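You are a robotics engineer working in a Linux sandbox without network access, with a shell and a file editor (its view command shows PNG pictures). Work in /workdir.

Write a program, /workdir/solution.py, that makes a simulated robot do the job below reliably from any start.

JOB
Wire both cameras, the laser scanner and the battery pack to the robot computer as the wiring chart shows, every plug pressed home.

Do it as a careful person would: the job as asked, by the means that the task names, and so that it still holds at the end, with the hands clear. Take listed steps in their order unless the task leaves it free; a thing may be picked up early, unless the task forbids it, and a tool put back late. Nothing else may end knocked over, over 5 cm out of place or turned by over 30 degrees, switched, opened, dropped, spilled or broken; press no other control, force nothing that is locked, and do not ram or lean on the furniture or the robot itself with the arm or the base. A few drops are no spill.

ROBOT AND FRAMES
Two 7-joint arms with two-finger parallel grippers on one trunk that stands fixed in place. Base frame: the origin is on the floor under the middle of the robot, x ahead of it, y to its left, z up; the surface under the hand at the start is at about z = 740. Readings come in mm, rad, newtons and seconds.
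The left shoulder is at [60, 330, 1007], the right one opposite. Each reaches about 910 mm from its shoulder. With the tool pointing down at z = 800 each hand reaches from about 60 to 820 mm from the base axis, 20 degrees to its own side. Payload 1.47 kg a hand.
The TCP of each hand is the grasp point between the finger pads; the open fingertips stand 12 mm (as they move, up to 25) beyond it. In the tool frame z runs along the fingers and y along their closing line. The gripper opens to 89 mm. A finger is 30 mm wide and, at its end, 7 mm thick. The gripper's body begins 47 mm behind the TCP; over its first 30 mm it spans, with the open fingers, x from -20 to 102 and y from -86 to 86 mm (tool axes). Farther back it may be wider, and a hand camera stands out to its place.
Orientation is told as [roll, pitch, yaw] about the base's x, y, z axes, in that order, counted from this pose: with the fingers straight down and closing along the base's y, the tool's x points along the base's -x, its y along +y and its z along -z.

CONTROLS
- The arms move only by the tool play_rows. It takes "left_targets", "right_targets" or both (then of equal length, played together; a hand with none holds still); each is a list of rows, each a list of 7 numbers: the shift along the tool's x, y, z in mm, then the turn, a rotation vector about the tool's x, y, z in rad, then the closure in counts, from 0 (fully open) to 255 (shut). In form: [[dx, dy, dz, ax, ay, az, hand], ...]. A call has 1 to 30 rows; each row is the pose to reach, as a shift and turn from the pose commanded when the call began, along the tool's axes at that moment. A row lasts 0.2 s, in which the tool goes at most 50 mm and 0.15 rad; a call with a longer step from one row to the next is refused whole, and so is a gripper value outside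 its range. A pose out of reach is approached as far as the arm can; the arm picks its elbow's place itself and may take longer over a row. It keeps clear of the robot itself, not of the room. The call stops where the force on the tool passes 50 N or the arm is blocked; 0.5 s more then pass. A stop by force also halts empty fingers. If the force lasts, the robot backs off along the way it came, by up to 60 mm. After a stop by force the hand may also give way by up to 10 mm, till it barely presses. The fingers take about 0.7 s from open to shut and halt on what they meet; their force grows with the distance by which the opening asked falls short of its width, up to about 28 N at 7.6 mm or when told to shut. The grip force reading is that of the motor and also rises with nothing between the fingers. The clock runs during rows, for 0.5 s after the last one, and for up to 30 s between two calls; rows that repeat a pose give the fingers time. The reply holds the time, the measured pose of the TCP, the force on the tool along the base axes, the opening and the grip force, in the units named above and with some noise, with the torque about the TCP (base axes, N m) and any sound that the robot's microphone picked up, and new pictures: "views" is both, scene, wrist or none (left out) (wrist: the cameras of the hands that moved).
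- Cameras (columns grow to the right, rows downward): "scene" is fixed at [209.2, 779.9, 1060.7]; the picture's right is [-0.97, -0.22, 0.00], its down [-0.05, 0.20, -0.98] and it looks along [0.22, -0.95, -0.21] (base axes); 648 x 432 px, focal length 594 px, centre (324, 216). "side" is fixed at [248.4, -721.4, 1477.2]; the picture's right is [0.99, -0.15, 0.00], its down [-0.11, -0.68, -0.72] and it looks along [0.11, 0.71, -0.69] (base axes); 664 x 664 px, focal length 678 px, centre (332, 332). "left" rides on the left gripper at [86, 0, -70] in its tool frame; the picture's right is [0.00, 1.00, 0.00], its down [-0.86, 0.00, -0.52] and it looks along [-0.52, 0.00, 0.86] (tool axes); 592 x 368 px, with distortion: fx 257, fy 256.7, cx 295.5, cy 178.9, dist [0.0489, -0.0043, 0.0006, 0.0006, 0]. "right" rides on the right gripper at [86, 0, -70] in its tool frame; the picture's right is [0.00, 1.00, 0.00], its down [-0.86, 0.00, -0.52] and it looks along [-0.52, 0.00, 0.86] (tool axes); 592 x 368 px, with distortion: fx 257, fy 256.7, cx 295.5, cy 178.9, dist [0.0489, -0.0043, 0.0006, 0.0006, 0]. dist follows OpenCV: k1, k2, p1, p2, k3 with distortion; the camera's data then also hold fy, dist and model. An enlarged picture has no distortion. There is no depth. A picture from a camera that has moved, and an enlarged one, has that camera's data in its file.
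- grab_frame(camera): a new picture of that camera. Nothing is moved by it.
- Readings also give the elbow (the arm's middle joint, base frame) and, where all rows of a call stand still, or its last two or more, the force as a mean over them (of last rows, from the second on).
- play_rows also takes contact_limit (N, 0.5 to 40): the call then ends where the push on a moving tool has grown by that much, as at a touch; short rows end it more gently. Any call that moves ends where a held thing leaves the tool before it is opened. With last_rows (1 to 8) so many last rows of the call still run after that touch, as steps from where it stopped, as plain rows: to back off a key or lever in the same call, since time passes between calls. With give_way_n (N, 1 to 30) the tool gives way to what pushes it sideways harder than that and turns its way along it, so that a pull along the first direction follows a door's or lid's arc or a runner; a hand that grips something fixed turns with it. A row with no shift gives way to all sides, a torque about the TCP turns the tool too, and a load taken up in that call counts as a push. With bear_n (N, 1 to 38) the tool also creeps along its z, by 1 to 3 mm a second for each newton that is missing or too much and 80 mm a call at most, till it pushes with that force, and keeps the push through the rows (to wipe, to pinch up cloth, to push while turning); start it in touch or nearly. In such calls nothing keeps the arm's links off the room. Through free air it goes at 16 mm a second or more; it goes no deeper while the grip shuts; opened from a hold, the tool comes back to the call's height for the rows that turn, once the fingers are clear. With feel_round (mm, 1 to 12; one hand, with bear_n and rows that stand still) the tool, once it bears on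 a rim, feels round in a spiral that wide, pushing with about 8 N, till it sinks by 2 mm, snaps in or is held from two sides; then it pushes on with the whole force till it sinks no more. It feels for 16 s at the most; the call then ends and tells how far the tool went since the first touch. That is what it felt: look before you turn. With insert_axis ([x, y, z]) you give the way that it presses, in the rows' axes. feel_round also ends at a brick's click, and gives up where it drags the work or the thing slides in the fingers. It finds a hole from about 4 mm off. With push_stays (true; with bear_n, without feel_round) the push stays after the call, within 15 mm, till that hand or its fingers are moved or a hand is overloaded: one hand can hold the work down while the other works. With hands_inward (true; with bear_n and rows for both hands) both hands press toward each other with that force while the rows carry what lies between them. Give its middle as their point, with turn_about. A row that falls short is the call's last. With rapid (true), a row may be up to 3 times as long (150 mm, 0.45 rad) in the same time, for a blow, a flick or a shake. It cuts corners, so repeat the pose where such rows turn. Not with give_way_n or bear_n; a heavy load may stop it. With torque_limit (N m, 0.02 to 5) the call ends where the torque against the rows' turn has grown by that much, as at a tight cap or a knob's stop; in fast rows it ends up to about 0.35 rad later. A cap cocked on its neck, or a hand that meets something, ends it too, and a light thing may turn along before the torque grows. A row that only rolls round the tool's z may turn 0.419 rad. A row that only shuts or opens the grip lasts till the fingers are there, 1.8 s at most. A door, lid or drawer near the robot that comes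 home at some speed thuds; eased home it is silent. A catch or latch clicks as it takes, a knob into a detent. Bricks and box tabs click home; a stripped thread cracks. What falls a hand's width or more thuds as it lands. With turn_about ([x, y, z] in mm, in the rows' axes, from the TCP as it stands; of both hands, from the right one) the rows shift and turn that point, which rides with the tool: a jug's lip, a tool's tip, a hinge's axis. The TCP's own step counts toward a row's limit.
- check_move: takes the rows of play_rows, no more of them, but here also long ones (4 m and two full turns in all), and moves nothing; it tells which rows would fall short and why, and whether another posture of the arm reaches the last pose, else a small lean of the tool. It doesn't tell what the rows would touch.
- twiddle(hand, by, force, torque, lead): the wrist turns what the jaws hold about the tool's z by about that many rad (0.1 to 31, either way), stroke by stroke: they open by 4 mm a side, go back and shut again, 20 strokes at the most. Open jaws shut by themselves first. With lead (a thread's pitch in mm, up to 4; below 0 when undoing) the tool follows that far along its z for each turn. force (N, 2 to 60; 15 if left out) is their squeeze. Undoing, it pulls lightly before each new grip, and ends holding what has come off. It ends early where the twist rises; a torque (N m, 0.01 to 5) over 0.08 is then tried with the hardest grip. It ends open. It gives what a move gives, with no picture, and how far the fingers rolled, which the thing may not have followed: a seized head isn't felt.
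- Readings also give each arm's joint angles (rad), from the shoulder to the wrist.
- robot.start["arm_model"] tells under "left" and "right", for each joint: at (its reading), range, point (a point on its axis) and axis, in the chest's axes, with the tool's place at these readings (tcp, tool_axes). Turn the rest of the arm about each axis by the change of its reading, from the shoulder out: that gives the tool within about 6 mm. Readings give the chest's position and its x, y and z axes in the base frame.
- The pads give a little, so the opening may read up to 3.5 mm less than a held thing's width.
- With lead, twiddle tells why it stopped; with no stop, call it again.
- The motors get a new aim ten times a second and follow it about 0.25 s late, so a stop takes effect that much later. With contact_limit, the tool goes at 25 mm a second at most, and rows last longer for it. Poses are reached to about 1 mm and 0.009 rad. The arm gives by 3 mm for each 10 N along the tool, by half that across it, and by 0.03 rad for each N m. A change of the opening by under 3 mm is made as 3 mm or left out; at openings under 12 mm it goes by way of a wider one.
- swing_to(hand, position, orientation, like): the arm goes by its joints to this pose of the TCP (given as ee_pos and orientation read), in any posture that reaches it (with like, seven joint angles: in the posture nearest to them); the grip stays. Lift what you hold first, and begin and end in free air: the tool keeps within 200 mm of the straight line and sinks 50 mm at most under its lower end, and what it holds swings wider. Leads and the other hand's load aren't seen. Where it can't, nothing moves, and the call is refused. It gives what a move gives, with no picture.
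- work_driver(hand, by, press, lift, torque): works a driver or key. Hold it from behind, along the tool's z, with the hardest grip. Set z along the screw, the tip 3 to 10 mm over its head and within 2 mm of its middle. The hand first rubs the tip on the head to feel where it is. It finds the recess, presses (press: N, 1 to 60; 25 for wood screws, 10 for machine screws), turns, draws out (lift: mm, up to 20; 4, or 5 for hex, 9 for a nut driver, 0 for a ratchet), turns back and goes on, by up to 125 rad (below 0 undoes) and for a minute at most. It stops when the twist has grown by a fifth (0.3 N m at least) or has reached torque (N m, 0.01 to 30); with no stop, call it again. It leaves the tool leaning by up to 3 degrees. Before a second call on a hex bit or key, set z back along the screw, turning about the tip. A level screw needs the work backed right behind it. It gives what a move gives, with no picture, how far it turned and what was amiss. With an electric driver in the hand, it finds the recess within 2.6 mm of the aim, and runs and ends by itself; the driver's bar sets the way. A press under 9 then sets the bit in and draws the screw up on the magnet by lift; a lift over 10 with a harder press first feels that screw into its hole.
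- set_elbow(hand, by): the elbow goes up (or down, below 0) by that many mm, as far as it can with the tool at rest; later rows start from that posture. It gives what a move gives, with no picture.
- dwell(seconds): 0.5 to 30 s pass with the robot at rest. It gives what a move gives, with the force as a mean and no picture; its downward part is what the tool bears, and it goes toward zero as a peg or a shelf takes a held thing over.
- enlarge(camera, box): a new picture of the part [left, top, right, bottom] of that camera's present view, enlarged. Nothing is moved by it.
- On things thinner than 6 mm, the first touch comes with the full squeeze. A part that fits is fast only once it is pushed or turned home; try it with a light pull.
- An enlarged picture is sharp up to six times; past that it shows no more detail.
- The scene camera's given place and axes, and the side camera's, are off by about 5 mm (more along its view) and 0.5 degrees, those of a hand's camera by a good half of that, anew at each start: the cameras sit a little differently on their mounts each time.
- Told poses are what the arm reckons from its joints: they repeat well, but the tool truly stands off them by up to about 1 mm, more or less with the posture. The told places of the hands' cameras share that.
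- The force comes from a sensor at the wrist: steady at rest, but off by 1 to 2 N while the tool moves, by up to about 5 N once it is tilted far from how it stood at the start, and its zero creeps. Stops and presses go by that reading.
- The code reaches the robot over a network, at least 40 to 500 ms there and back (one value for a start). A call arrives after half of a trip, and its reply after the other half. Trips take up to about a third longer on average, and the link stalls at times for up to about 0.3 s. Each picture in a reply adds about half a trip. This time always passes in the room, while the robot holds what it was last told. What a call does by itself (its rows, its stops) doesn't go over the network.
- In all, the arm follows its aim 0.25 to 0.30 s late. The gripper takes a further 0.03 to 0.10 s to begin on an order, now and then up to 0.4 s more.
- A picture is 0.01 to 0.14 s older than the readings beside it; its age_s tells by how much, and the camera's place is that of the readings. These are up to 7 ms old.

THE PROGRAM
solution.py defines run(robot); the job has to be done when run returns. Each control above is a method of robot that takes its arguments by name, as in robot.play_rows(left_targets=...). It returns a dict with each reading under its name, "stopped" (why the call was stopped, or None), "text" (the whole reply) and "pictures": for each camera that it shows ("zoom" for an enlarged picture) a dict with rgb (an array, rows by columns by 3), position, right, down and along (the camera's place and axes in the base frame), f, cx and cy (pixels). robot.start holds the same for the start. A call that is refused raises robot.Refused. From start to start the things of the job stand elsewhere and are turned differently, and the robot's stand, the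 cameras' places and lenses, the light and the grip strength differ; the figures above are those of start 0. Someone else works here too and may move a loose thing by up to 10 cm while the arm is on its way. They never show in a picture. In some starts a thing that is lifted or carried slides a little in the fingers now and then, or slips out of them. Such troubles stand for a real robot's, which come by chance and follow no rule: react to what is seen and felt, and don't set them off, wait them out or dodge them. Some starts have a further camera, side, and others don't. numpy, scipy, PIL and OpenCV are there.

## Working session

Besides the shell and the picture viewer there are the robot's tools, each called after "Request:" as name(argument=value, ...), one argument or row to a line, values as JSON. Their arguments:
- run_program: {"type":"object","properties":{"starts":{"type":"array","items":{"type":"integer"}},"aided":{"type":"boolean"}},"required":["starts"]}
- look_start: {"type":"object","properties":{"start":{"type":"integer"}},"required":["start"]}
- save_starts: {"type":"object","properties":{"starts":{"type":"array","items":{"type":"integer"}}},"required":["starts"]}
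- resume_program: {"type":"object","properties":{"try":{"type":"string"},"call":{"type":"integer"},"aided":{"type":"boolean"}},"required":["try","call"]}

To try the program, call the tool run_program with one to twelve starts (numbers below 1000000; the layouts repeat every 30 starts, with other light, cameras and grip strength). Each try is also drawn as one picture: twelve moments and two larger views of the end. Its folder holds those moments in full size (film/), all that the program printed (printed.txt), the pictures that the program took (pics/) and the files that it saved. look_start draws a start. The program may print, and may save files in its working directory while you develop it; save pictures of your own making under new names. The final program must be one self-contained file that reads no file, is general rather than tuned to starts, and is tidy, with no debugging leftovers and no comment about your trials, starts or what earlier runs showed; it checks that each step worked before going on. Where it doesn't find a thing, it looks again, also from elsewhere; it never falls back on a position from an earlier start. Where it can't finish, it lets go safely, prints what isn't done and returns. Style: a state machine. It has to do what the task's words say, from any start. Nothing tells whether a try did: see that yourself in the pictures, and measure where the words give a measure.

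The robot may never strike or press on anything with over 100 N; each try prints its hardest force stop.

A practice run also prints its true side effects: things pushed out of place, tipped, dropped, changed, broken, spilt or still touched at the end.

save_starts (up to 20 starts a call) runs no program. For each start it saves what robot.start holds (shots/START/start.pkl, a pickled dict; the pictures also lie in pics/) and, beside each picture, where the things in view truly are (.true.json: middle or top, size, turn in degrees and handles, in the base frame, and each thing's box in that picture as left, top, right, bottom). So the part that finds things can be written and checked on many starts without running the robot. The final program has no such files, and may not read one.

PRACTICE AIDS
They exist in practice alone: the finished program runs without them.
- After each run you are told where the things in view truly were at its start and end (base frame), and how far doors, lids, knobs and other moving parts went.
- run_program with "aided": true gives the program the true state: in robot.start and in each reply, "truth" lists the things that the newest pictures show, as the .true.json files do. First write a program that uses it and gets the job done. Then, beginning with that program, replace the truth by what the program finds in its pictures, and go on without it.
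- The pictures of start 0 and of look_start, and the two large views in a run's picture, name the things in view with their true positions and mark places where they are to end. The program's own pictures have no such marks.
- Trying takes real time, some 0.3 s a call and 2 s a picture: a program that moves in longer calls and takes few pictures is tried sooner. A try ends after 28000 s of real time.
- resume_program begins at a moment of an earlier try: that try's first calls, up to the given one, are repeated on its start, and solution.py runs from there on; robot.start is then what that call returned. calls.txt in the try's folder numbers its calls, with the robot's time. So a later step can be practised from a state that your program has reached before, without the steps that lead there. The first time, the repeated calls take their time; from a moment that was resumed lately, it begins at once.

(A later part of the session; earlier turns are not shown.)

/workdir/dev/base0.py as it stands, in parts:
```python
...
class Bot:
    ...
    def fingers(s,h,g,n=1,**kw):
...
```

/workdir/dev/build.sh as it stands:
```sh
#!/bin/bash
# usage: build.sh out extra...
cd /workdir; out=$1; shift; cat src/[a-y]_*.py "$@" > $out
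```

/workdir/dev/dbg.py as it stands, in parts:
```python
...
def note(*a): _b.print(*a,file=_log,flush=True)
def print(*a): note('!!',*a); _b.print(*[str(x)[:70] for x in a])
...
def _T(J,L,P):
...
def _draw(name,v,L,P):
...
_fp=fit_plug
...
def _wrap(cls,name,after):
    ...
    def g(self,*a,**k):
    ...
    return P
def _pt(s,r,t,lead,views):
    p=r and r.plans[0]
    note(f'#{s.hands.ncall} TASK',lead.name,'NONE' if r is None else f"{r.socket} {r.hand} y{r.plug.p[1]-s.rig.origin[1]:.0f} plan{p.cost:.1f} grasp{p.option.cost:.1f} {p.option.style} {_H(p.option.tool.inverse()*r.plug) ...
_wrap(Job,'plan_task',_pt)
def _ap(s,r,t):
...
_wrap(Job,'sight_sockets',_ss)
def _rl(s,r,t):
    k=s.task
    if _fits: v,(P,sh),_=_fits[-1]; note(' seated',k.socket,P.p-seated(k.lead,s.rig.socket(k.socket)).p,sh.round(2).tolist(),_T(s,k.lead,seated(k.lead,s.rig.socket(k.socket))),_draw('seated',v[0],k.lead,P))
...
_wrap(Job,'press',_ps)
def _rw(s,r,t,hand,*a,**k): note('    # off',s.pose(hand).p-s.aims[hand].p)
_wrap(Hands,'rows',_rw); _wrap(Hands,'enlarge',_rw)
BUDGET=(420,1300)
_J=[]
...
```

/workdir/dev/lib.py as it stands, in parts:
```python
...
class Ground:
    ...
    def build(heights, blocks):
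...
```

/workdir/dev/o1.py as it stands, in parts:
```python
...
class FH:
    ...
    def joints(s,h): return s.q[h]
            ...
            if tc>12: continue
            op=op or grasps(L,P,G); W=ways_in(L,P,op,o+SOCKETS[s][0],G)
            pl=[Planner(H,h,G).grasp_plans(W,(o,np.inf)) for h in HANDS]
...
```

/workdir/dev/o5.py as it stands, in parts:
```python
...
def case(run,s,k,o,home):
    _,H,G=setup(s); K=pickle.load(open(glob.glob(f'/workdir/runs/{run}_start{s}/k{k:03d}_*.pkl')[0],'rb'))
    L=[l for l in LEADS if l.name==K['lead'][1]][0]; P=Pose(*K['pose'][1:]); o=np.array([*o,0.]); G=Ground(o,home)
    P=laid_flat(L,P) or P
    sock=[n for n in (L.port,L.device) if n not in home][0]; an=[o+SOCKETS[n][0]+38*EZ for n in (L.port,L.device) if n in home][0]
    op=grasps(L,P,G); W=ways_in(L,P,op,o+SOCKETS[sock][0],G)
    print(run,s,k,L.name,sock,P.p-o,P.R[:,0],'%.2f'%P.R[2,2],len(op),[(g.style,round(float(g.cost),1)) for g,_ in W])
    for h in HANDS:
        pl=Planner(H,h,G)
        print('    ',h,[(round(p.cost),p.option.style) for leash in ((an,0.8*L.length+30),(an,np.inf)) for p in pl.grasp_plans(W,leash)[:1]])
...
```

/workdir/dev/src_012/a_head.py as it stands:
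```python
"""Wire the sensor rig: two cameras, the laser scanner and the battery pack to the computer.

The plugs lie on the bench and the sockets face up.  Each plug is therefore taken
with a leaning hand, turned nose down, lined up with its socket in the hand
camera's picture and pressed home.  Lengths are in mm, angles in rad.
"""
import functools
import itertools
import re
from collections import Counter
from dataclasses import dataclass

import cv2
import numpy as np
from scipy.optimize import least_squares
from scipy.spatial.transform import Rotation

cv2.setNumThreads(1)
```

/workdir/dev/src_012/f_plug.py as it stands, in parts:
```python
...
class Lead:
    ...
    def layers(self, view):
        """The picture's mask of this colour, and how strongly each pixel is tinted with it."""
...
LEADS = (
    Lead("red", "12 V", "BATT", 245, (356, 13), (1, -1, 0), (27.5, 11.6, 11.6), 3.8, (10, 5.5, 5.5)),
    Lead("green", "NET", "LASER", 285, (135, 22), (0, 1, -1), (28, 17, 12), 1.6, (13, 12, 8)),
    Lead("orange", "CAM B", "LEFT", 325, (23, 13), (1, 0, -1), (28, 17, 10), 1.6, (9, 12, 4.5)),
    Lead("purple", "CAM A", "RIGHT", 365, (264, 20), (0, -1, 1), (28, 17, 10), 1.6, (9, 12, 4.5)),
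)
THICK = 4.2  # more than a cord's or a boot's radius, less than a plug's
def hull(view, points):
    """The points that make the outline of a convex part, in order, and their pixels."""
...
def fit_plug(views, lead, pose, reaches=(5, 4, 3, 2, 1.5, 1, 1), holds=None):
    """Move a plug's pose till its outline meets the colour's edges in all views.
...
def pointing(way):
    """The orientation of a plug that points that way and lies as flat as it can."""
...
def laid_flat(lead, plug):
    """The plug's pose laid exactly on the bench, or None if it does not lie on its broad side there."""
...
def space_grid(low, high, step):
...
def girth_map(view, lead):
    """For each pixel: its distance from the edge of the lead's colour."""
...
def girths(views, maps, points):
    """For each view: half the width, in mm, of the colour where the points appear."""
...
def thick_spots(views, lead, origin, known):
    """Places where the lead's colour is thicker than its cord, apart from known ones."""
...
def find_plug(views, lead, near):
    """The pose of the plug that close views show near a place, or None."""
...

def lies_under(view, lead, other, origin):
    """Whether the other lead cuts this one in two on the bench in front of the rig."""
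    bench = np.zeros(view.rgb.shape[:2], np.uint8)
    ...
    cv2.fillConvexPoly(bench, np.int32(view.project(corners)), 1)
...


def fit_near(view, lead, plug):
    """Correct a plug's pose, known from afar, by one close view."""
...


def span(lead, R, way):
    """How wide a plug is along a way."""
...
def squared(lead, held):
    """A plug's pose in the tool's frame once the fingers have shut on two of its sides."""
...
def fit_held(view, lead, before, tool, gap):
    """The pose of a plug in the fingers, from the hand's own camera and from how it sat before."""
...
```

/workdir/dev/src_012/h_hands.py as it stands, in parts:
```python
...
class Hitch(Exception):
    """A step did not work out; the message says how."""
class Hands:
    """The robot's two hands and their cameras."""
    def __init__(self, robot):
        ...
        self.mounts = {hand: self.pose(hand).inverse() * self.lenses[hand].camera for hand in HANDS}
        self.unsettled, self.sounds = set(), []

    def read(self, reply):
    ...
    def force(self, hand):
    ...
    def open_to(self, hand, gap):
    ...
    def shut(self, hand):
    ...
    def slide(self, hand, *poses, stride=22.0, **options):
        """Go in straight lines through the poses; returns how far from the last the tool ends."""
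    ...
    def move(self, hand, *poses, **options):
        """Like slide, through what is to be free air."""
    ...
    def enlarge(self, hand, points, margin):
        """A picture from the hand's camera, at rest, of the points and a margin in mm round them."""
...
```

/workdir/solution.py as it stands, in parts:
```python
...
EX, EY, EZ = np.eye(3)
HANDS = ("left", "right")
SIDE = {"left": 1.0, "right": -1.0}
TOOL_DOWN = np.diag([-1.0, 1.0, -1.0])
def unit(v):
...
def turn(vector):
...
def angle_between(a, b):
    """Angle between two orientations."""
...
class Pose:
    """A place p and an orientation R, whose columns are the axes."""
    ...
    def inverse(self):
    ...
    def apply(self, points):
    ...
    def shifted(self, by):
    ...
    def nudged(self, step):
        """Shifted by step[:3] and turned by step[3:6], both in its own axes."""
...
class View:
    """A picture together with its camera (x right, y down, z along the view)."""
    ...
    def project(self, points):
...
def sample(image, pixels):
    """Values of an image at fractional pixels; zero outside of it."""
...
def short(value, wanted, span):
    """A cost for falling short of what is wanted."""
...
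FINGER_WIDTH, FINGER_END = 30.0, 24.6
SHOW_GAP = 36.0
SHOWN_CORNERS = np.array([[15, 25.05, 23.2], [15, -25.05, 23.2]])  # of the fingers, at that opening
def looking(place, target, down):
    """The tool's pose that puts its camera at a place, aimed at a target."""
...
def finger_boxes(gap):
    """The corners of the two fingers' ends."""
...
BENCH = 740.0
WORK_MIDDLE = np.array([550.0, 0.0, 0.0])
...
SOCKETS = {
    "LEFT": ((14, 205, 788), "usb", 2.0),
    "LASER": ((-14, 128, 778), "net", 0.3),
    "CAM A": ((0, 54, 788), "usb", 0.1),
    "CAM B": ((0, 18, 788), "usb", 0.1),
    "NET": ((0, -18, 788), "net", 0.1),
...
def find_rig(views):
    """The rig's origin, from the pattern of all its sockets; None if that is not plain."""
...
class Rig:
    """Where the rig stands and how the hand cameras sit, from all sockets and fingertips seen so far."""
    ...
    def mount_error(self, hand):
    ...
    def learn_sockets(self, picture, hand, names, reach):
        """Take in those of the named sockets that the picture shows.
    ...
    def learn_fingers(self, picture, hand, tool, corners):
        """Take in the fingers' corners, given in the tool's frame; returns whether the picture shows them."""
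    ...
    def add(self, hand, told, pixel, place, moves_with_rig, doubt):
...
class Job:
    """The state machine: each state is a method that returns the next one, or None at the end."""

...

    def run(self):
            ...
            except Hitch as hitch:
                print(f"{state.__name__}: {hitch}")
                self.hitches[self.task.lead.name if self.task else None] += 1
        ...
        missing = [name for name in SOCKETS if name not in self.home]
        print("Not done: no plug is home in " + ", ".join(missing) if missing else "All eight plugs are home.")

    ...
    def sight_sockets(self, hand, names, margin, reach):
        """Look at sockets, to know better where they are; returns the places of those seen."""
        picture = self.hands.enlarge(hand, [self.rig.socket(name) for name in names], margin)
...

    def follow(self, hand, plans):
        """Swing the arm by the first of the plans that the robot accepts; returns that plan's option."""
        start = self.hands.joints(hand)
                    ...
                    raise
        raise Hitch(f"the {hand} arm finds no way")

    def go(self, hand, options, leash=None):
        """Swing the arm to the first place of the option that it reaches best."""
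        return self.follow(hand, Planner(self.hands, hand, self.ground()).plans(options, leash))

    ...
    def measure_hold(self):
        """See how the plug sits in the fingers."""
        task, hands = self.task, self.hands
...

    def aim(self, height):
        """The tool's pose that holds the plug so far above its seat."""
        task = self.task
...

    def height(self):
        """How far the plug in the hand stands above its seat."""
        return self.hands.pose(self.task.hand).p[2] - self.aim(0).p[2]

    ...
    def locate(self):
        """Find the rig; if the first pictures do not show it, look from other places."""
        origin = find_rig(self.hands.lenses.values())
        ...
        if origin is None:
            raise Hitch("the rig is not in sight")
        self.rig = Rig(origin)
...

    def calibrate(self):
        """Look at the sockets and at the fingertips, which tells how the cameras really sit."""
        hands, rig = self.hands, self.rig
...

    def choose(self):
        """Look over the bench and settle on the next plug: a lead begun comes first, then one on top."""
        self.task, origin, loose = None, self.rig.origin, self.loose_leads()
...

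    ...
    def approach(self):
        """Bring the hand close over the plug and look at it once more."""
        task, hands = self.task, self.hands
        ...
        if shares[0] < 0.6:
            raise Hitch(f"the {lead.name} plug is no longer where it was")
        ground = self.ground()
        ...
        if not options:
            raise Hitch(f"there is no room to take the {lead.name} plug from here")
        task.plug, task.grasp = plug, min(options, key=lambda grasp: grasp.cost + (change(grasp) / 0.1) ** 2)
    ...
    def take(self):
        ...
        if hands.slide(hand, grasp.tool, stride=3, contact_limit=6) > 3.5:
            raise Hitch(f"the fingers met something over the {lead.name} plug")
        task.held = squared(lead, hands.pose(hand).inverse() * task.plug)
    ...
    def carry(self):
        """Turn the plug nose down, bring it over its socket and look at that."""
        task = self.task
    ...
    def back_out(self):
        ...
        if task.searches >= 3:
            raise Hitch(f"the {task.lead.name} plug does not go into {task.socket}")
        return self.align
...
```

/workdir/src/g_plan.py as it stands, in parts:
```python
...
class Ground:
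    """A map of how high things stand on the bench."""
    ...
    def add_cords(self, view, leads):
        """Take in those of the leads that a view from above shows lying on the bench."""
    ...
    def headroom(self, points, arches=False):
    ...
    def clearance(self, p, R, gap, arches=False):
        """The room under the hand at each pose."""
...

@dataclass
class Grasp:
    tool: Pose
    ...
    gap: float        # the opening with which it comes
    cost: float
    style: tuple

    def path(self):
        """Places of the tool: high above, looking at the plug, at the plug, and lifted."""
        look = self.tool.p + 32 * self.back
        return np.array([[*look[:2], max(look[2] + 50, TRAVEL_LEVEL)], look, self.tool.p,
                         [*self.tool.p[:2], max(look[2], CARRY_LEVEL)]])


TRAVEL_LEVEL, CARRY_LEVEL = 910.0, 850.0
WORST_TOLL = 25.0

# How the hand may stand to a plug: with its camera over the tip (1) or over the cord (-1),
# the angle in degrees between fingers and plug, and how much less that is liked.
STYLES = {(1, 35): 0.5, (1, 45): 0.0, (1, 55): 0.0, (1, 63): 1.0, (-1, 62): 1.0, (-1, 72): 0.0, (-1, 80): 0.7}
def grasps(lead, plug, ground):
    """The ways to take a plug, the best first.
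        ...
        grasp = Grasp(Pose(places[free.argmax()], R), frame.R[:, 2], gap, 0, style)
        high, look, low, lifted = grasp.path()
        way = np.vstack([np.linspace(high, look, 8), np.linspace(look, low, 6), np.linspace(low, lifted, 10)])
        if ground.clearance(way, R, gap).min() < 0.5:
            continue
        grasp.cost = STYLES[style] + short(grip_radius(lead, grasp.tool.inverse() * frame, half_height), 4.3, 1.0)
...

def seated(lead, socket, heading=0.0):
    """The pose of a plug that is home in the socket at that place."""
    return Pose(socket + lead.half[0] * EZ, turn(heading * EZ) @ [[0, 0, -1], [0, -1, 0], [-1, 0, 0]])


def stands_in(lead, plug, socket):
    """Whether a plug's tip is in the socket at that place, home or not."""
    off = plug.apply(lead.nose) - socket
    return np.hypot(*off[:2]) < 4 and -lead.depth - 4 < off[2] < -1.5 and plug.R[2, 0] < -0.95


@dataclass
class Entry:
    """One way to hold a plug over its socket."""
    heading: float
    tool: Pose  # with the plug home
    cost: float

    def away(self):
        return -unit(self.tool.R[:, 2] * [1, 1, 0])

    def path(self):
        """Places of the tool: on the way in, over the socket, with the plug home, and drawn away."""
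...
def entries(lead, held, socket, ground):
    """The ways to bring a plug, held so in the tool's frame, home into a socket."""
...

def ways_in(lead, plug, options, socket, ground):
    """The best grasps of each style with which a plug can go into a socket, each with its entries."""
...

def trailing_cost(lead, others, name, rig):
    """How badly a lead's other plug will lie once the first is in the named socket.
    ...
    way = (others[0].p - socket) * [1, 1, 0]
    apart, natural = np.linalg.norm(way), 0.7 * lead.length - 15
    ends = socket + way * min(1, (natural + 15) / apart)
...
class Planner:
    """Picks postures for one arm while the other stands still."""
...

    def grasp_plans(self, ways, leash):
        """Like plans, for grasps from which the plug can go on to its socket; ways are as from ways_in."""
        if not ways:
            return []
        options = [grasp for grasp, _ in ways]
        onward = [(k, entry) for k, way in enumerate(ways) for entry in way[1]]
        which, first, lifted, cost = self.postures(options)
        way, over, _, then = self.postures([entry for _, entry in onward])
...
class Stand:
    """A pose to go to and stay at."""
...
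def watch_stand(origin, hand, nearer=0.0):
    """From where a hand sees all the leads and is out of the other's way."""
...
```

```bash
cd /workdir && python - <<'EOF'
p='src/g_plan.py'; s=open(p).read()
s=s.replace('''    cost: float
    style: tuple

''','''    cost: float
    style: tuple = ()
    onward: list = ()  # the options for where it goes from here

''')
old=s[s.index("def ways_in("):s.index("def trailing_cost(")]
new='''def fit_for(lead, plug, options, socket, ground):
    """Of the grasps, the best of each style with which the plug can go into a socket."""
    found = []
    for grasp in options:
        if sum(other.style == grasp.style for other in found) < 2 and grasp.cost < options[0].cost + 12:
            onward = entries(lead, grasp.tool.inverse() * plug, socket, ground)[:3]
            found += [replace(grasp, onward=onward)] if onward else []
    return found


@dataclass
class Rest:
    """One way to lay down what is held."""
    tool: Pose
    cost: float = 0.0

    def path(self):
        return np.array([[*self.tool.p[:2], max(self.tool.p[2] + 30, CARRY_LEVEL)], self.tool.p])


def rests(tool, spot, anchor, reach, ground):
    """The ways to lay a spot of a lead, which the tool has taken, so far in front of an anchor."""
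    found = []
    for bearing in np.radians([0, -15, 15, -30, 30]):
        swing = turn((np.pi + bearing - np.arctan2(spot.R[1, 0], spot.R[0, 0])) * EZ)
        place = np.array([*(anchor[:2] - reach * turn(bearing * EZ)[:2, 0]), BENCH + 10])
        rest = Pose(place + swing @ (tool.p - spot.p), swing @ tool.R)
        lift = max(3 - ground.clearance(rest.p, rest.R, PINCH_GAP), 0)
        cluttered = ground.headroom(space_grid(place - [22, 20, 0], place + [22, 20, 0], 2)) < 9
        if lift < 25:
            found.append(Rest(rest.shifted(lift * EZ), (bearing / 0.3) ** 2 + 3 * cluttered.any() + 9 * cluttered.mean()))
    return sorted(found, key=lambda rest: rest.cost)[:3]


def pinches(spot, anchor, reach, ground):
    """The ways to take a spot of a lead from above and lay it so far in front of an anchor."""
    found = []
    flat = pointing(unit(spot.R[:, 0] * [1, 1, 0] + 1e-3 * EX))
    for flip, tilt, cant in itertools.product((0, np.pi), (0, -0.4, 0.4), (0, -0.35, 0.35)):
        R = flat @ turn([cant, 0, 0]) @ turn([0, tilt, 0]) @ TOOL_DOWN @ turn(flip * EZ)
        beyond = np.arange(8, 1, -0.75)
        places = spot.p + (beyond[:, None] - FINGER_END) * R[:, 2]
        free = ground.clearance(places, R, PINCH_GAP) > 0.3
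        if free.any():
            cost = 6 * (tilt ** 2 + cant ** 2) + short(beyond[free.argmax()], 5, 1.5)
            grasp = Grasp(Pose(places[free.argmax()], R), -R[:, 2], PINCH_GAP, cost)
            if grasp.has_room(ground):
                found.append(replace(grasp, onward=rests(grasp.tool, spot, anchor, reach, ground)))
    return sorted((grasp for grasp in found if grasp.onward), key=lambda grasp: grasp.cost)[:6]


def natural_reach(lead):
    """How far from a plug that is home the lead's other plug lies when the cord is at ease."""
    return 0.7 * lead.length - 15


'''
s=s.replace(old,new)
s=s.replace("np.linalg.norm(way), 0.7 * lead.length - 15","np.linalg.norm(way), natural_reach(lead)")
s=s.replace('''                         [*self.tool.p[:2], max(look[2], CARRY_LEVEL)]])

''','''                         [*self.tool.p[:2], max(look[2], CARRY_LEVEL)]])

    def has_room(self, ground):
        high, look, low, lifted = self.path()
        way = np.vstack([np.linspace(high, look, 8), np.linspace(look, low, 6), np.linspace(low, lifted, 10)])
        return ground.clearance(way, self.tool.R, self.gap).min() > 0.2

''')
s=s.replace('''        high, look, low, lifted = grasp.path()
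        way = np.vstack([np.linspace(high, look, 8), np.linspace(look, low, 6), np.linspace(low, lifted, 10)])
        if ground.clearance(way, R, gap).min() < 0.5:
''','''        if not grasp.has_room(ground):
''')
s=s.replace("WORST_TOLL = 25.0\n","WORST_TOLL = 25.0\nPINCH_GAP = 24.0\n")
s=s.replace('''    def grasp_plans(self, ways, leash):
        """Like plans, for grasps from which the plug can go on to its socket; ways are as from ways_in."""
        if not ways:
            return []
        options = [grasp for grasp, _ in ways]
        onward = [(k, entry) for k, way in enumerate(ways) for entry in way[1]]
''','''    def grasp_plans(self, options, leash):
        """Like plans, for grasps, of which only those count from which the hand can go onward."""
        if not options:
            return []
        onward = [(k, entry) for k, grasp in enumerate(options) for entry in grasp.onward]
''')
s+='''

def search_stands(origin, hand):
    """From where a hand sees between the rig's parts and behind them."""
    side = SIDE[hand]
    return [Stand(looking(origin + [x, side * y, 1070], origin + [-50, side * 40, BENCH], EX), (x / 50) ** 2)
            for x in (0, -40, -80, -120) for y in (170, 220)]
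'''
open(p,'w').write(s)

p='src/a_head.py'; s=open(p).read()
s=s.replace("import dataclass","import dataclass, replace")
open(p,'w').write(s)

p='src/h_hands.py'; s=open(p).read()
s=s.replace("self.unsettled, self.sounds = set(), []","self.unsettled, self.sounds = set(), set()")
s=s.replace('''self.sounds += re.findall(r"\\b(snap|pop)\\b", " ".join(re.findall(r"heard:(.*)", reply["text"])))''','''self.sounds.update(re.findall(r"\\w+", " ".join(re.findall(r"heard:(.*)", reply["text"]))))''')
open(p,'w').write(s)

p='src/f_plug.py'; s=open(p).read()
s=s.replace('''def lies_under(''','''def cord_spots(views, lead, origin, anchor):
    """Poses along the lead where nearly all views agree on it, the farthest from the anchor first."""
    points = space_grid(origin + [-340, -300, BENCH + 3], origin + [80, 330, BENCH + 70], 2)
    lacks = np.zeros(len(points), int)
    for view in views:
        lacks += sample(lead.layers(view)[0], view.project(points)) < 0.5
        points, lacks = points[lacks < 2], lacks[lacks < 2]
        if not len(points):
            return []
    spots = []
    for point in points[np.argsort(40 * lacks - np.linalg.norm(points - anchor, axis=1))]:
        apart = np.linalg.norm(points - point, axis=1)
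        if len(spots) < 8 and (apart < 11).sum() > 15 and all(np.linalg.norm(point - s.p) > 18 for s in spots):
            near, weights = points[apart < 11], 5.0 ** -lacks[apart < 11]
            middle = np.average(near, 0, weights)
            way = np.linalg.eigh(np.cov(near.T, aweights=weights))[1][:, -1]
            spots.append(Pose(middle, pointing(way if way @ (middle - anchor) > 0 else -way)))
    return spots


def lies_under(''')
s=s.replace('''def fit_near(''','''def seated(lead, socket, heading=0.0):
    """The pose of a plug that is home in the socket at that place."""
    return Pose(socket + lead.half[0] * EZ, turn(heading * EZ) @ [[0, 0, -1], [0, -1, 0], [-1, 0, 0]])


def fills(views, lead, socket):
    """Whether any of the views shows something as thick as a plug, in the lead's colour, over the socket."""
    column = socket + np.arange(10, 25)[:, None] * EZ
    return girths(views, [girth_map(view, lead) for view in views], column).max() > 0.8 * THICK


def find_standing(views, lead, socket):
    """The pose of the lead's plug if the views show it standing in the socket, home or not; else None."""
    fits = [fit_plug(views, lead, seated(lead, socket + height * EZ, heading))
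            for height in (0, lead.depth / 2) for heading in ((0, np.pi / 4) if lead.keyless else (0,))]
    plug, shares = max(fits, key=lambda fit: fit[1].sum())
    off = plug.apply(lead.nose) - socket
    stands = np.hypot(*off[:2]) < 4 and -lead.depth - 4 < off[2] < -1.5 and plug.R[2, 0] < -0.95
    return plug if stands and shares.mean() > 0.5 else None


def fit_near(''')
open(p,'w').write(s)
p='src/g_plan.py'; s=open(p).read()
old=s[s.index("def seated("):s.index("@dataclass\nclass Entry")]
s=s.replace(old,'')
open(p,'w').write(s)
EOF
cat > src/j_job.py <<'EOF'

# ---------------------------------------------------------------- the job

HITCHES_PER_LEAD = 12
MOST_STATES = 2500

# Where the tip is set down to find the hole: toward the hand and across, from where the hole is seen.
PECKS = ((0, 0), (-1.2, 0), (1.2, 0), (0, -1.1), (0, 1.1),
         (0, 0), (-2.4, 0), (2.4, 0), (-1.2, -1.1), (1.2, 1.1),
         (-1.2, 1.1), (1.2, -1.1), (-3.6, 0), (3.6, 0), (0, -2.2), (0, 2.2))


@dataclass
class Task:
    """One plug on its way into one socket; without a socket, a lead on its way to a better place."""
    lead: Lead
    socket: str
    plug: Pose
    hand: str
    plans: list
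    standing: bool = False  # whether the plug's tip is in the socket already
    grasp: Grasp = None
    held: Pose = None       # the plug in the tool's frame
    entry: Entry = None
    hole: np.ndarray = None
    pecks: int = 0


class Job:
    """The state machine: each state is a method that returns the next one, or None at the end."""

    def __init__(self, robot):
        self.hands = Hands(robot)
        self.rig = self.lead = self.task = None
        self.views, self.plugs = [], []  # the latest look over the bench, and this lead's loose plugs in it
        self.home, self.inspected = set(), False
        self.hitches, self.tries, self.presses = Counter(), Counter(), Counter()

    def run(self):
        state = self.locate
        for _ in range(MOST_STATES):
            try:
                state = state()
            except Hitch as hitch:
                print(f"{state.__name__}: {hitch}")
                self.hitches[self.lead] += 1
                stuck = self.hitches[self.lead] > HITCHES_PER_LEAD + 3
                state = None if stuck or not self.rig else self.recover
            if state is None:
                break
        missing = [name for name in SOCKETS if name not in self.home]
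        print("Not done: no plug is home in " + ", ".join(missing) if missing else "All eight plugs are home.")

    # ---- looking

    def view(self, hand, points, margin):
        view = View(self.hands.enlarge(hand, points, margin), self.rig.mount_error(hand))
        tool = self.hands.pose(hand)
        view.covers = [hull(view, tool.apply(box))[1] for box in finger_boxes(self.hands.gap(hand))]
        return view

    def both_views(self, points, margin):
        return [self.view(hand, points, margin) for hand in HANDS]

    def bench_views(self):
        return self.both_views(self.rig.origin + [[x, y, BENCH] for x in (-300, 60) for y in (-300, 290)], 0)

    def sight_sockets(self, hand, names, margin, reach):
        """Look at sockets, to know better where they are; returns the places of those seen."""
        picture = self.hands.enlarge(hand, [self.rig.socket(name) for name in names], margin)
        return self.rig.learn_sockets(picture, hand, [name for name in names if name not in self.home], reach)

    def standing_plug(self, lead, name, views):
        """The pose of the lead's plug if it stands in the named socket, else None."""
        socket = self.rig.socket(name)
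        if not fills(views, lead, socket):
            return None
        return find_standing(self.both_views(socket + 20 * EZ, 36), lead, socket)

    def loose_plugs(self, lead, views):
        """The poses of the lead's plugs that are not home, each with the socket that it stands in, if any."""
        found = [(self.standing_plug(lead, name, views), name) for name in self.free_sockets(lead)]
        found = [(plug, name) for plug, name in found if plug]
        known = [seated(lead, socket).p for socket in self.anchors(lead)] + [plug.p for plug, _ in found]
        for spot in thick_spots(views, lead, self.rig.origin, known):
            if len(known) < 2 and all(np.linalg.norm(spot - place) > 20 for place in known):
                plug = find_plug(self.both_views(spot, 45), lead, spot)
                if plug and all(np.linalg.norm(plug.p - place) > 9 for place in known):
                    found.append((laid_flat(lead, plug) or plug, None))
                    known.append(plug.p)
        return found

    def measure_hold(self):
        """See how the plug sits in the fingers."""
        task, hands = self.task, self.hands
        self.check_grip()
        view = self.view(task.hand, (hands.pose(task.hand) * task.held).apply([[-24, 0, 0], task.lead.nose]), 8)
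        tool = hands.pose(task.hand)
        pose, shares = fit_held(view, task.lead, tool * task.held, tool, hands.gap(task.hand))
        if shares[0] < 0.45:
            raise Hitch(f"the {task.lead.name} plug is not seen in the hand")
        task.held = tool.inverse() * pose

    def check_grip(self):
        if self.hands.gap(self.task.hand) < 8:
            raise Hitch(f"the {self.lead.name} plug is not in the hand")

    # ---- planning

    def free_sockets(self, lead):
        return [name for name in (lead.port, lead.device) if name not in self.home]

    def anchors(self, lead):
        return [self.rig.socket(name) for name in (lead.port, lead.device) if name in self.home]

    def leash(self):
        """A place, and how far from it the tool may go with this lead's plug."""
        anchors = self.anchors(self.lead)
        return (anchors[0] + 38 * EZ, 0.8 * self.lead.length + 30) if anchors else (self.rig.origin, np.inf)

    def ground(self, views=()):
        """The height map, with the other loose leads in it as the views show them."""
        ground = Ground(self.rig.origin if self.rig else WORK_MIDDLE, self.home)
        for view in views:
            ground.add_cords(view, [lead for lead in LEADS if lead is not self.lead and self.free_sockets(lead)])
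        return ground

    def plan_task(self):
        """The next of this lead's loose plugs and how to take it; None if there is no way."""
        lead, ground = self.lead, self.ground(self.views)
        pairs = [(0, plug, name, True) for plug, name in self.plugs if name]
        if not pairs:
            pairs = [(trailing_cost(lead, [other for other, _ in self.plugs if other is not plug], name, self.rig),
                      plug, name, False) for plug, _ in self.plugs for name in self.free_sockets(lead)]
        best, task = np.inf, None
        for cost, plug, name, standing in sorted(pairs, key=lambda pair: pair[0]):
            options = grasps(lead, plug, ground) if cost + 4 < best else []
            options = fit_for(lead, plug, options, self.rig.socket(name), ground)
            for hand in HANDS:
                varied = [replace(g, cost=g.cost + 3 * self.tries[name, hand, g.style[0]]) for g in options]
                plans = Planner(self.hands, hand, ground).grasp_plans(varied, self.leash())
                if plans and cost + plans[0].cost < best:
                    best, task = cost + plans[0].cost, Task(lead, name, plug, hand, plans, standing)
        return task

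    def plan_fetch(self, views):
        """A spot by which to take this lead to a better place; None if there is no way."""
        lead, origin, ground = self.lead, self.rig.origin, self.ground(self.views)
        anchor = (self.anchors(lead) or [origin + SOCKETS[lead.port][0]])[0]
        spots = [(plug.nudged(np.array([-back, 0, 0, 0, 0, 0])), natural_reach(lead) - back)
                 for plug, name in self.plugs if not name for back in (0, 21)]
        spots += [(spot, np.clip(np.linalg.norm(spot.p - anchor), 110, natural_reach(lead)))
                  for spot in cord_spots(views, lead, origin, anchor) if np.linalg.norm(spot.p - anchor) > 70]
        for spot, reach in spots:
            options = pinches(spot, anchor, reach, ground)
            found = {hand: Planner(self.hands, hand, ground).grasp_plans(options, self.leash()) for hand in HANDS}
            tasks = [Task(lead, None, spot, hand, plans) for hand, plans in found.items() if plans]
            if tasks:
                return min(tasks, key=lambda task: task.plans[0].cost)
        return None

    # ---- moving

    def follow(self, hand, plans):
        """Swing the arm by the first of the plans that the robot accepts; returns that plan's option."""
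        start = self.hands.joints(hand)
        for plan in plans[:4]:
            try:
                self.hands.swing(hand, plan.postures)
                return plan.option
            except Hitch:
                if np.abs(self.hands.joints(hand) - start).max() > 0.05:
                    raise
        raise Hitch(f"the {hand} arm finds no way")

    def go(self, hand, options, leash=None):
        """Swing the arm to the first place of the option that it reaches best."""
        return self.follow(hand, Planner(self.hands, hand, self.ground()).plans(options, leash))

    def watch(self, hand):
        stand = watch_stand(self.rig.origin, hand)
        if np.linalg.norm(self.hands.pose(hand).p - stand.tool.p) > 25:
            self.go(hand, [stand])

    def aim(self, height):
        """The tool's pose that holds the plug so far above its seat."""
        task = self.task
        return seated(task.lead, task.hole + height * EZ, task.entry.heading) * task.held.inverse()

    def height(self):
        """How far the plug in the hand stands above its seat."""
        task = self.task
        return (self.hands.pose(task.hand) * task.held).p[2] - seated(task.lead, task.hole).p[2]

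    def in_hole(self):
        task = self.task
        off = (self.hands.pose(task.hand) * task.held).apply(task.lead.nose) - task.hole
        return np.hypot(*off[:2]) < 6 and off[2] < -2.5

    # ---- states

    def locate(self):
        """Find the rig; if the first pictures do not show it, look from other places."""
        origin = find_rig(self.hands.lenses.values())
        for shift in ([0, 0, 0], [-60, 70, 0], [60, -70, 0]):
            if origin is None:
                for hand in HANDS:
                    self.go(hand, [watch_stand(WORK_MIDDLE + shift, hand, 100)])
                pictures = [self.hands.enlarge(hand, WORK_MIDDLE + BENCH * EZ, 220) for hand in HANDS]
                origin = find_rig([View(picture) for picture in pictures])
        if origin is None:
            raise Hitch("the rig is not in sight")
        self.rig = Rig(origin)
        return self.calibrate

    def calibrate(self):
        """Look at the sockets and at the fingertips, which tells how the cameras really sit."""
        hands, rig = self.hands, self.rig
        for hand in HANDS:
            hands.open_to(hand, SHOW_GAP)
            self.watch(hand)
        for hand in HANDS:
            self.sight_sockets(hand, SOCKETS, 30, 15)
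        for hand in HANDS:
            self.go(hand, [Stand(looking(rig.origin + [x, SIDE[hand] * y, 960], rig.origin + [-70, 0, BENCH], -EX))
                           for x in (-110, -70) for y in (-30, 20, 70)])
            for _ in range(4):
                picture = hands.enlarge(hand, hands.pose(hand).apply(SHOWN_CORNERS), 12)
                if rig.learn_fingers(picture, hand, hands.pose(hand), SHOWN_CORNERS):
                    break
                hands.move(hand, hands.pose(hand).shifted([-12, 9 * SIDE[hand], 0]))
            self.sight_sockets(hand, [lead.port for lead in LEADS], 20, 9)
            self.watch(hand)
        return self.choose

    def choose(self):
        """Look over the bench and settle on the next plug: a lead begun comes first, then one on top."""
        self.lead = self.task = None
        loose = [lead for lead in LEADS if self.free_sockets(lead) and self.hitches[lead] < HITCHES_PER_LEAD]
        if "pop" in self.hands.sounds or not (loose or self.inspected):
            return self.inspect
        if not loose:
            return None
        self.views, self.inspected = self.bench_views(), False

        def rank(lead):
            covers = sum(lies_under(view, lead, other, self.rig.origin)
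                         for other in loose if other is not lead for view in self.views)
            return self.hitches[lead] // 4, not self.anchors(lead), covers

        for self.lead in sorted(loose, key=rank):
            self.plugs = self.loose_plugs(self.lead, self.views)
            self.task = self.plan_task()
            if self.task or self.anchors(self.lead):
                break
        return self.approach if self.task else self.search

    def inspect(self):
        """See that the plugs which snapped home are home still."""
        views, doubts = self.bench_views(), {}
        for lead in LEADS:
            for name in self.home & {lead.port, lead.device}:
                socket, plug = self.rig.socket(name), self.standing_plug(lead, name, views)
                unseen = 1.5 if fills(views, lead, socket) else 9
                doubts[name] = plug.p[2] - seated(lead, socket).p[2] if plug else unseen
        worst = max(doubts.values()) if doubts and "pop" in self.hands.sounds else np.inf
        self.home -= {name for name, doubt in doubts.items() if doubt >= min(worst, 2) and self.presses[name] < 4}
        self.hands.sounds.discard("pop")
        self.inspected = True
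        return self.choose

    def search(self):
        """Look at a lead from other places; if no plug of it can be taken, plan to lay it out better."""
        self.hitches[self.lead] += 1
        for hand in HANDS:
            self.go(hand, search_stands(self.rig.origin, hand))
        views = self.bench_views()
        self.plugs = max(self.loose_plugs(self.lead, views), self.plugs, key=len)
        for hand in HANDS:
            self.watch(hand)
        self.task = self.plan_task() or self.plan_fetch(views + self.views)
        if not self.task:
            raise Hitch(f"the {self.lead.name} lead cannot be taken anywhere")
        return self.approach if self.task.socket else self.fetch

    def fetch(self):
        """Pinch a lead that lies badly and lift it."""
        task, hands = self.task, self.hands
        hands.open_to(task.hand, PINCH_GAP)
        task.grasp = grasp = self.follow(task.hand, task.plans)
        hands.move(task.hand, grasp.tool.shifted(32 * grasp.back), grasp.tool.shifted(12 * grasp.back))
        hands.slide(task.hand, grasp.tool, stride=3, contact_limit=5)
        hands.shut(task.hand)
        if hands.gap(task.hand) < 1.5:
            raise Hitch(f"the fingers did not shut on the {task.lead.name} lead")
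        hands.slide(task.hand, Pose(grasp.path()[3], grasp.tool.R), stride=12, contact_limit=7)
        return self.lay_down

    def approach(self):
        """Bring the hand close over the plug and look at it once more."""
        task, hands = self.task, self.hands
        lead, hand = task.lead, task.hand
        hands.open_to(hand, task.plans[0].option.gap)
        planned = self.follow(hand, task.plans)
        self.tries[task.socket, hand, planned.style[0]] += 1
        hands.move(hand, Pose(planned.path()[1], planned.tool.R))
        close = self.view(hand, task.plug.p, 36)
        plug, shares = fit_near(close, lead, task.plug)
        if shares[0] < 0.6:
            raise Hitch(f"the {lead.name} plug is no longer where it was")

        def change(grasp):
            return angle_between(grasp.tool.R, planned.tool.R)

        options = [grasp for grasp in grasps(lead, plug, self.ground([close])) if change(grasp) < 0.5]
        if not options:
            raise Hitch(f"there is no room to take the {lead.name} plug from here")
        task.plug, task.grasp = plug, min(options, key=lambda grasp: grasp.cost + (change(grasp) / 0.1) ** 2)
        return self.take

    def take(self):
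        """Lower the fingers round the plug, shut them and lift it, unless it stands in its socket."""
        task, hands = self.task, self.hands
        lead, hand, grasp = task.lead, task.hand, task.grasp
        hands.sounds.discard("snap")
        hands.move(hand, grasp.tool.shifted(28 * grasp.back), grasp.tool.shifted(14 * grasp.back))
        if hands.slide(hand, grasp.tool, stride=3, contact_limit=6) > 3.5:
            raise Hitch(f"the fingers met something over the {lead.name} plug")
        task.held, task.hole = squared(lead, hands.pose(hand).inverse() * task.plug), self.rig.socket(task.socket)
        hands.shut(hand)
        self.check_grip()
        if task.standing:
            task.entry = Entry(np.arctan2(task.plug.R[0, 1], -task.plug.R[1, 1]), hands.pose(hand), 0)
            return self.press
        hands.move(hand, grasp.tool.shifted(10 * EZ), Pose(grasp.path()[3], grasp.tool.R), stride=16)
        self.measure_hold()
        return self.carry

    def carry(self):
        """Turn the plug nose down, bring it over its socket and look at that."""
        task = self.task
        task.entry = self.go(task.hand, entries(task.lead, task.held, task.hole, self.ground()), self.leash())
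        self.hands.move(task.hand, self.aim(45))
        seen = self.sight_sockets(task.hand, [task.socket], 18, 4)
        task.hole = np.array([*seen.get(task.socket, task.hole)[:2], self.rig.socket(task.socket)[2]])
        return self.align

    def align(self):
        """Bring the plug near its socket and see how it sits in the hand now."""
        task, hands = self.task, self.hands
        hands.move(task.hand, self.aim(task.lead.depth + 16))
        self.measure_hold()
        if angle_between(self.aim(0).R, hands.pose(task.hand).R) > 0.45:
            self.hitches[task.lead] += 1
            return self.carry
        hands.move(task.hand, self.aim(task.lead.depth + 10), stride=5)
        return self.probe

    def probe(self):
        """Set the plug's tip just over the next place where the hole may be."""
        task, away = self.task, self.task.entry.away()
        if task.pecks >= len(PECKS):
            raise Hitch(f"the {task.lead.name} plug does not go into {task.socket}")
        offset = np.array(PECKS[task.pecks]) @ [away, np.cross(EZ, away)]
        self.hands.move(task.hand, self.aim(task.lead.depth + 2.5).shifted(offset), stride=4)
        task.pecks += 1
        return self.press

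    def press(self):
        """Push the plug down step by step, giving way to the side, till it snaps home or goes no farther."""
        task, hands = self.task, self.hands
        at_rest, drift, step = hands.force(task.hand), -0.6 * task.entry.away(), -6 * EZ
        for _ in range(16):
            before = self.height()
            hands.slide(task.hand, hands.aims[task.hand].shifted(step), stride=2)
            push, height = hands.force(task.hand) - at_rest, self.height()
            if "snap" in hands.sounds:
                return self.release
            self.check_grip()
            if push[2] > 8 and before - height < 0.55 and height > task.lead.depth - 3:
                return self.back_out
            if push[2] > 30 or height < -2.5 or hands.readings["stopped"]:
                break
            drift += 0.2 * push * [1, 1, 0]
            step = np.clip(drift + 0.25 * push * [1, 1, 0], -2, 2) - 2.5 * EZ
        hands.slide(task.hand, hands.pose(task.hand))
        self.measure_hold()
        return self.release if self.in_hole() else self.back_out

    def back_out(self):
        """Lift a plug that stands on the rim; now and then it is lined up anew."""
        task, hands = self.task, self.hands
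        rise = max(task.lead.depth + 2.5 - self.height(), 2.5)
        hands.move(task.hand, hands.pose(task.hand).shifted(rise * EZ), stride=5)
        return self.align if task.pecks % 5 == 0 or rise > 5.5 else self.probe

    def release(self):
        """Let go of the plug in its socket and draw the hand away."""
        task, hands = self.task, self.hands
        gap = span(task.lead, task.held.R, EY) + 5
        task.held, task.entry.tool = None, hands.pose(task.hand)
        self.presses[task.socket] += 1
        hands.slide(task.hand, task.entry.tool)
        hands.open_to(task.hand, gap)
        if "snap" in hands.sounds or self.presses[task.socket] >= 4:
            self.home.add(task.socket)
        aside, above = (Pose(place, task.entry.tool.R) for place in task.entry.path()[3:])
        hands.move(task.hand, aside, above, stride=14)
        if task.socket not in self.home:
            raise Hitch(f"the {task.lead.name} plug did not snap home in {task.socket}")
        self.watch(task.hand)
        return self.choose

    def lay_down(self):
        """Put what is in the hand on the bench: a plug where it was taken, a lead where it is to lie."""
        task, hands = self.task, self.hands
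        task.held = None
        options = task.grasp.onward if not task.socket else [Rest(task.grasp.tool.shifted(2 * EZ))]
        if not task.socket or np.linalg.norm(hands.pose(task.hand).p - task.grasp.tool.p) > 20:
            rest = self.go(task.hand, options, self.leash())
            hands.move(task.hand, rest.tool.shifted(25 * EZ))
            hands.slide(task.hand, rest.tool, stride=5, contact_limit=5)
        return self.withdraw

    def recover(self):
        """After a hitch: leave a plug that is in its socket there, and lay down one that is not."""
        task = self.task
        if not (task and task.held and self.hands.gap(task.hand) > 8):
            return self.withdraw
        return self.release if task.entry and self.in_hole() else self.lay_down

    def withdraw(self):
        """Let go, lift the hands clear and go back to look over the bench."""
        task, hands = self.task, self.hands
        if task:
            hands.open_to(task.hand, max(hands.gap(task.hand) + 4, 24))
        for hand in HANDS:
            pose = hands.pose(hand)
            if pose.p[2] < TRAVEL_LEVEL + 60:
                back = -30 * pose.R[:, 2] + 10 * EZ
                hands.slide(hand, pose.shifted(back), pose.shifted(back + max(TRAVEL_LEVEL - pose.p[2], 20) * EZ))
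            self.watch(hand)
        return self.choose


def run(robot):
    Job(robot).run()
EOF
python - <<'EOF'
p='/workdir/dev/dbg.py'; s=open(p).read()
s=s.replace("def _pt(s,r,t,lead,views):\n    p=r and r.plans[0]\n","def _pt(s,r,t,*a):\n    p=r and r.plans[0]; lead=s.lead\n")
s=s.replace("{r.socket} {r.hand} y","{r.socket} {'STANDING ' if r.standing else ''}{r.hand} y")
s=s.replace("_wrap(Job,'plan_task',_pt)","_wrap(Job,'plan_task',_pt); _wrap(Job,'plan_fetch',_pt)")
old=s[s.index("def _rl("):s.index("def _rw(")]
new='''_fs=find_standing
def find_standing(views,lead,socket):
    P=_fs(views,lead,socket); S=seated(lead,socket); Q=P or S
    note('  standing',lead.name,None if P is None else P.p-S.p,_fp(views,lead,Q,(1,))[1].round(2).tolist(),_T(_J[0],lead,S),[_draw('stand',v,lead,Q) for v in views][0]); return P
def _F(s): return s.hands.force(s.task.hand)
def _tip(s):
    k=s.task; a=k.entry.away(); return ((s.hands.pose(k.hand)*k.held).apply(k.lead.nose)-k.hole)@np.array([a,np.cross(EZ,a),EZ]).T
_steps=[]
def _pr(s,r,t): _steps.clear(); _steps.append(('at',_tip(s),_F(s)))
_wrap(Job,'probe',_pr)
def _sl(h,r,t,*a,**k):
    s=_J[0]
    if k.get('stride')==2 and s.task.held: _steps.append(('',_tip(s),_F(s)))
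_wrap(Hands,'slide',_sl)
def _ps(s,r,t):
    k=s.task; a=k.entry.away(); M=np.array([a,np.cross(EZ,a),EZ]).T; f0=_steps[0][2] if _steps[0][0] else 0
    note(' press',k.pecks,r.__name__,'SNAP' if 'snap' in s.hands.sounds else '','at',_steps[0][1],' '.join('%.1f@%.0f'%(-p[2],(f-f0)[2]) for _,p,f in _steps[1:]),'end',_steps[-1][1][:2],((_steps[-1][2]-f0)@M)[:2]); _steps.clear()
_wrap(Job,'press',_ps)
def _cr(s,r,t): k=s.task; note(' entry head%.0f'%np.degrees(k.entry.heading),'away',k.entry.away()[:2],'cost%.1f'%k.entry.cost)
_wrap(Job,'carry',_cr)
def _in(s,r,t): note('INSPECT home',sorted(s.home))
_wrap(Job,'inspect',_in)
for _nm in ('search','fetch','lay_down'): _wrap(Job,_nm,lambda s,r,t,n=_nm: note(f'#{s.hands.ncall} DONE',n))
'''
s=s.replace(old,new)
s=s.replace("BUDGET=(420,1300)","BUDGET=(620,1900)")
open(p,'w').write(s)
EOF
sed -i 's/W=ways_in(/W=fit_for(/; s/for g,_ in W/for g in W/' dev/o1.py dev/o5.py
./dev/mk.sh; python -m pyflakes solution.py | head; cd dev; python o5.py | cut -c1-150 | head -9
```

```text
1 [475. 120.   0.]
4 [625.  70.   0.]
6 [525.  70.   0.]
15 [525. -80.   0.]
012 7 24 green NET [ -74.06 -113.76  754.1 ] [-0.43 -0.86 -0.29] 0.60 38 [((1, 63), 1.6), ((-1, 80), 2.1), ((-1, 62), 2.1), ((1, 63), 2.1), ((1, 55), 
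     left [(6, (1, 45)), (6, (1, 45))]
     right [(5, (1, 63)), (5, (1, 63))]
012 1 38 green NET [-95.97 -99.84 752.86] [-0.64 -0.73 -0.25] 0.89 47 [((-1, 72), 0.0), ((1, 55), 0.0), ((1, 45), 0.3), ((-1, 72), 0.5), ((1, 45), 0.6
     left [(5, (1, 45)), (5, (1, 45))]
python3.13: No module named pyflakes
```

```bash
cd /workdir && cat > dev/undef.py <<'EOF'
import sys,ast,builtins,symtable
src=open(sys.argv[1]).read(); top=symtable.symtable(src,'x','exec')
defined={s.get_name() for s in top.get_symbols() if s.is_assigned() or s.is_imported() or s.is_namespace()}|set(dir(builtins))
used=set()
def walk(t):
    for s in t.get_symbols():
        if s.is_referenced() and (s.is_global() or t is top):
            used.add(s.get_name())
            if s.get_name() not in defined: print('undefined',s.get_name(),'in',t.get_name())
    for c in t.get_children(): walk(c)
walk(top)
if 'lib' in sys.argv[1]:
    print('unused',sorted(defined-used-set(dir(builtins))-{'run'}))
    tree=ast.parse(src); attrs={n.attr for n in ast.walk(tree) if isinstance(n,ast.Attribute)}
    print('unused methods',[f.name for c in ast.walk(tree) if isinstance(c,ast.ClassDef) for f in c.body if isinstance(f,ast.FunctionDef) and f.name not in attrs and f.name[0]!='_'])
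    print('long',[i+1 for i,l in enumerate(src.split('\n')) if len(l)>120])
EOF
cat > dev/mk.sh <<'EOF'
#!/bin/bash
cd /workdir; ./dev/build.sh dev/lib.py; ./dev/build.sh solution.py dev/dbg.py "$@" dev/guard.py; python dev/undef.py dev/lib.py; python dev/undef.py solution.py
EOF
python - <<'EOF'
p='/workdir/src/j_job.py'; s=open(p).read()
s=s.replace('''            self.hitches[task.lead] += 1
            return self.carry
''','''            self.next_peck()
            return self.carry
''')
s=s.replace('''        task, away = self.task, self.task.entry.away()
        if task.pecks >= len(PECKS):
            raise Hitch(f"the {task.lead.name} plug does not go into {task.socket}")
        offset = np.array(PECKS[task.pecks]) @ [away, np.cross(EZ, away)]
        self.hands.move(task.hand, self.aim(task.lead.depth + 2.5).shifted(offset), stride=4)
        task.pecks += 1
        return self.press
''','''        task = self.task
        self.hands.move(task.hand, self.aim(task.lead.depth + 2.5).shifted(self.next_peck()), stride=4)
        return self.press
''')
s=s.replace('''    def height(self):''','''    def next_peck(self):
        """The offset from the hole at which to try next."""
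        task, away = self.task, self.task.entry.away()
        task.pecks += 1
        if task.pecks > len(PECKS):
            raise Hitch(f"the {task.lead.name} plug does not go into {task.socket}")
        return np.array(PECKS[task.pecks - 1]) @ [away, np.cross(EZ, away)]

    def height(self):''')
open(p,'w').write(s)
EOF
./dev/mk.sh
```

```text
unused []
unused methods []
long [887, 977]
```

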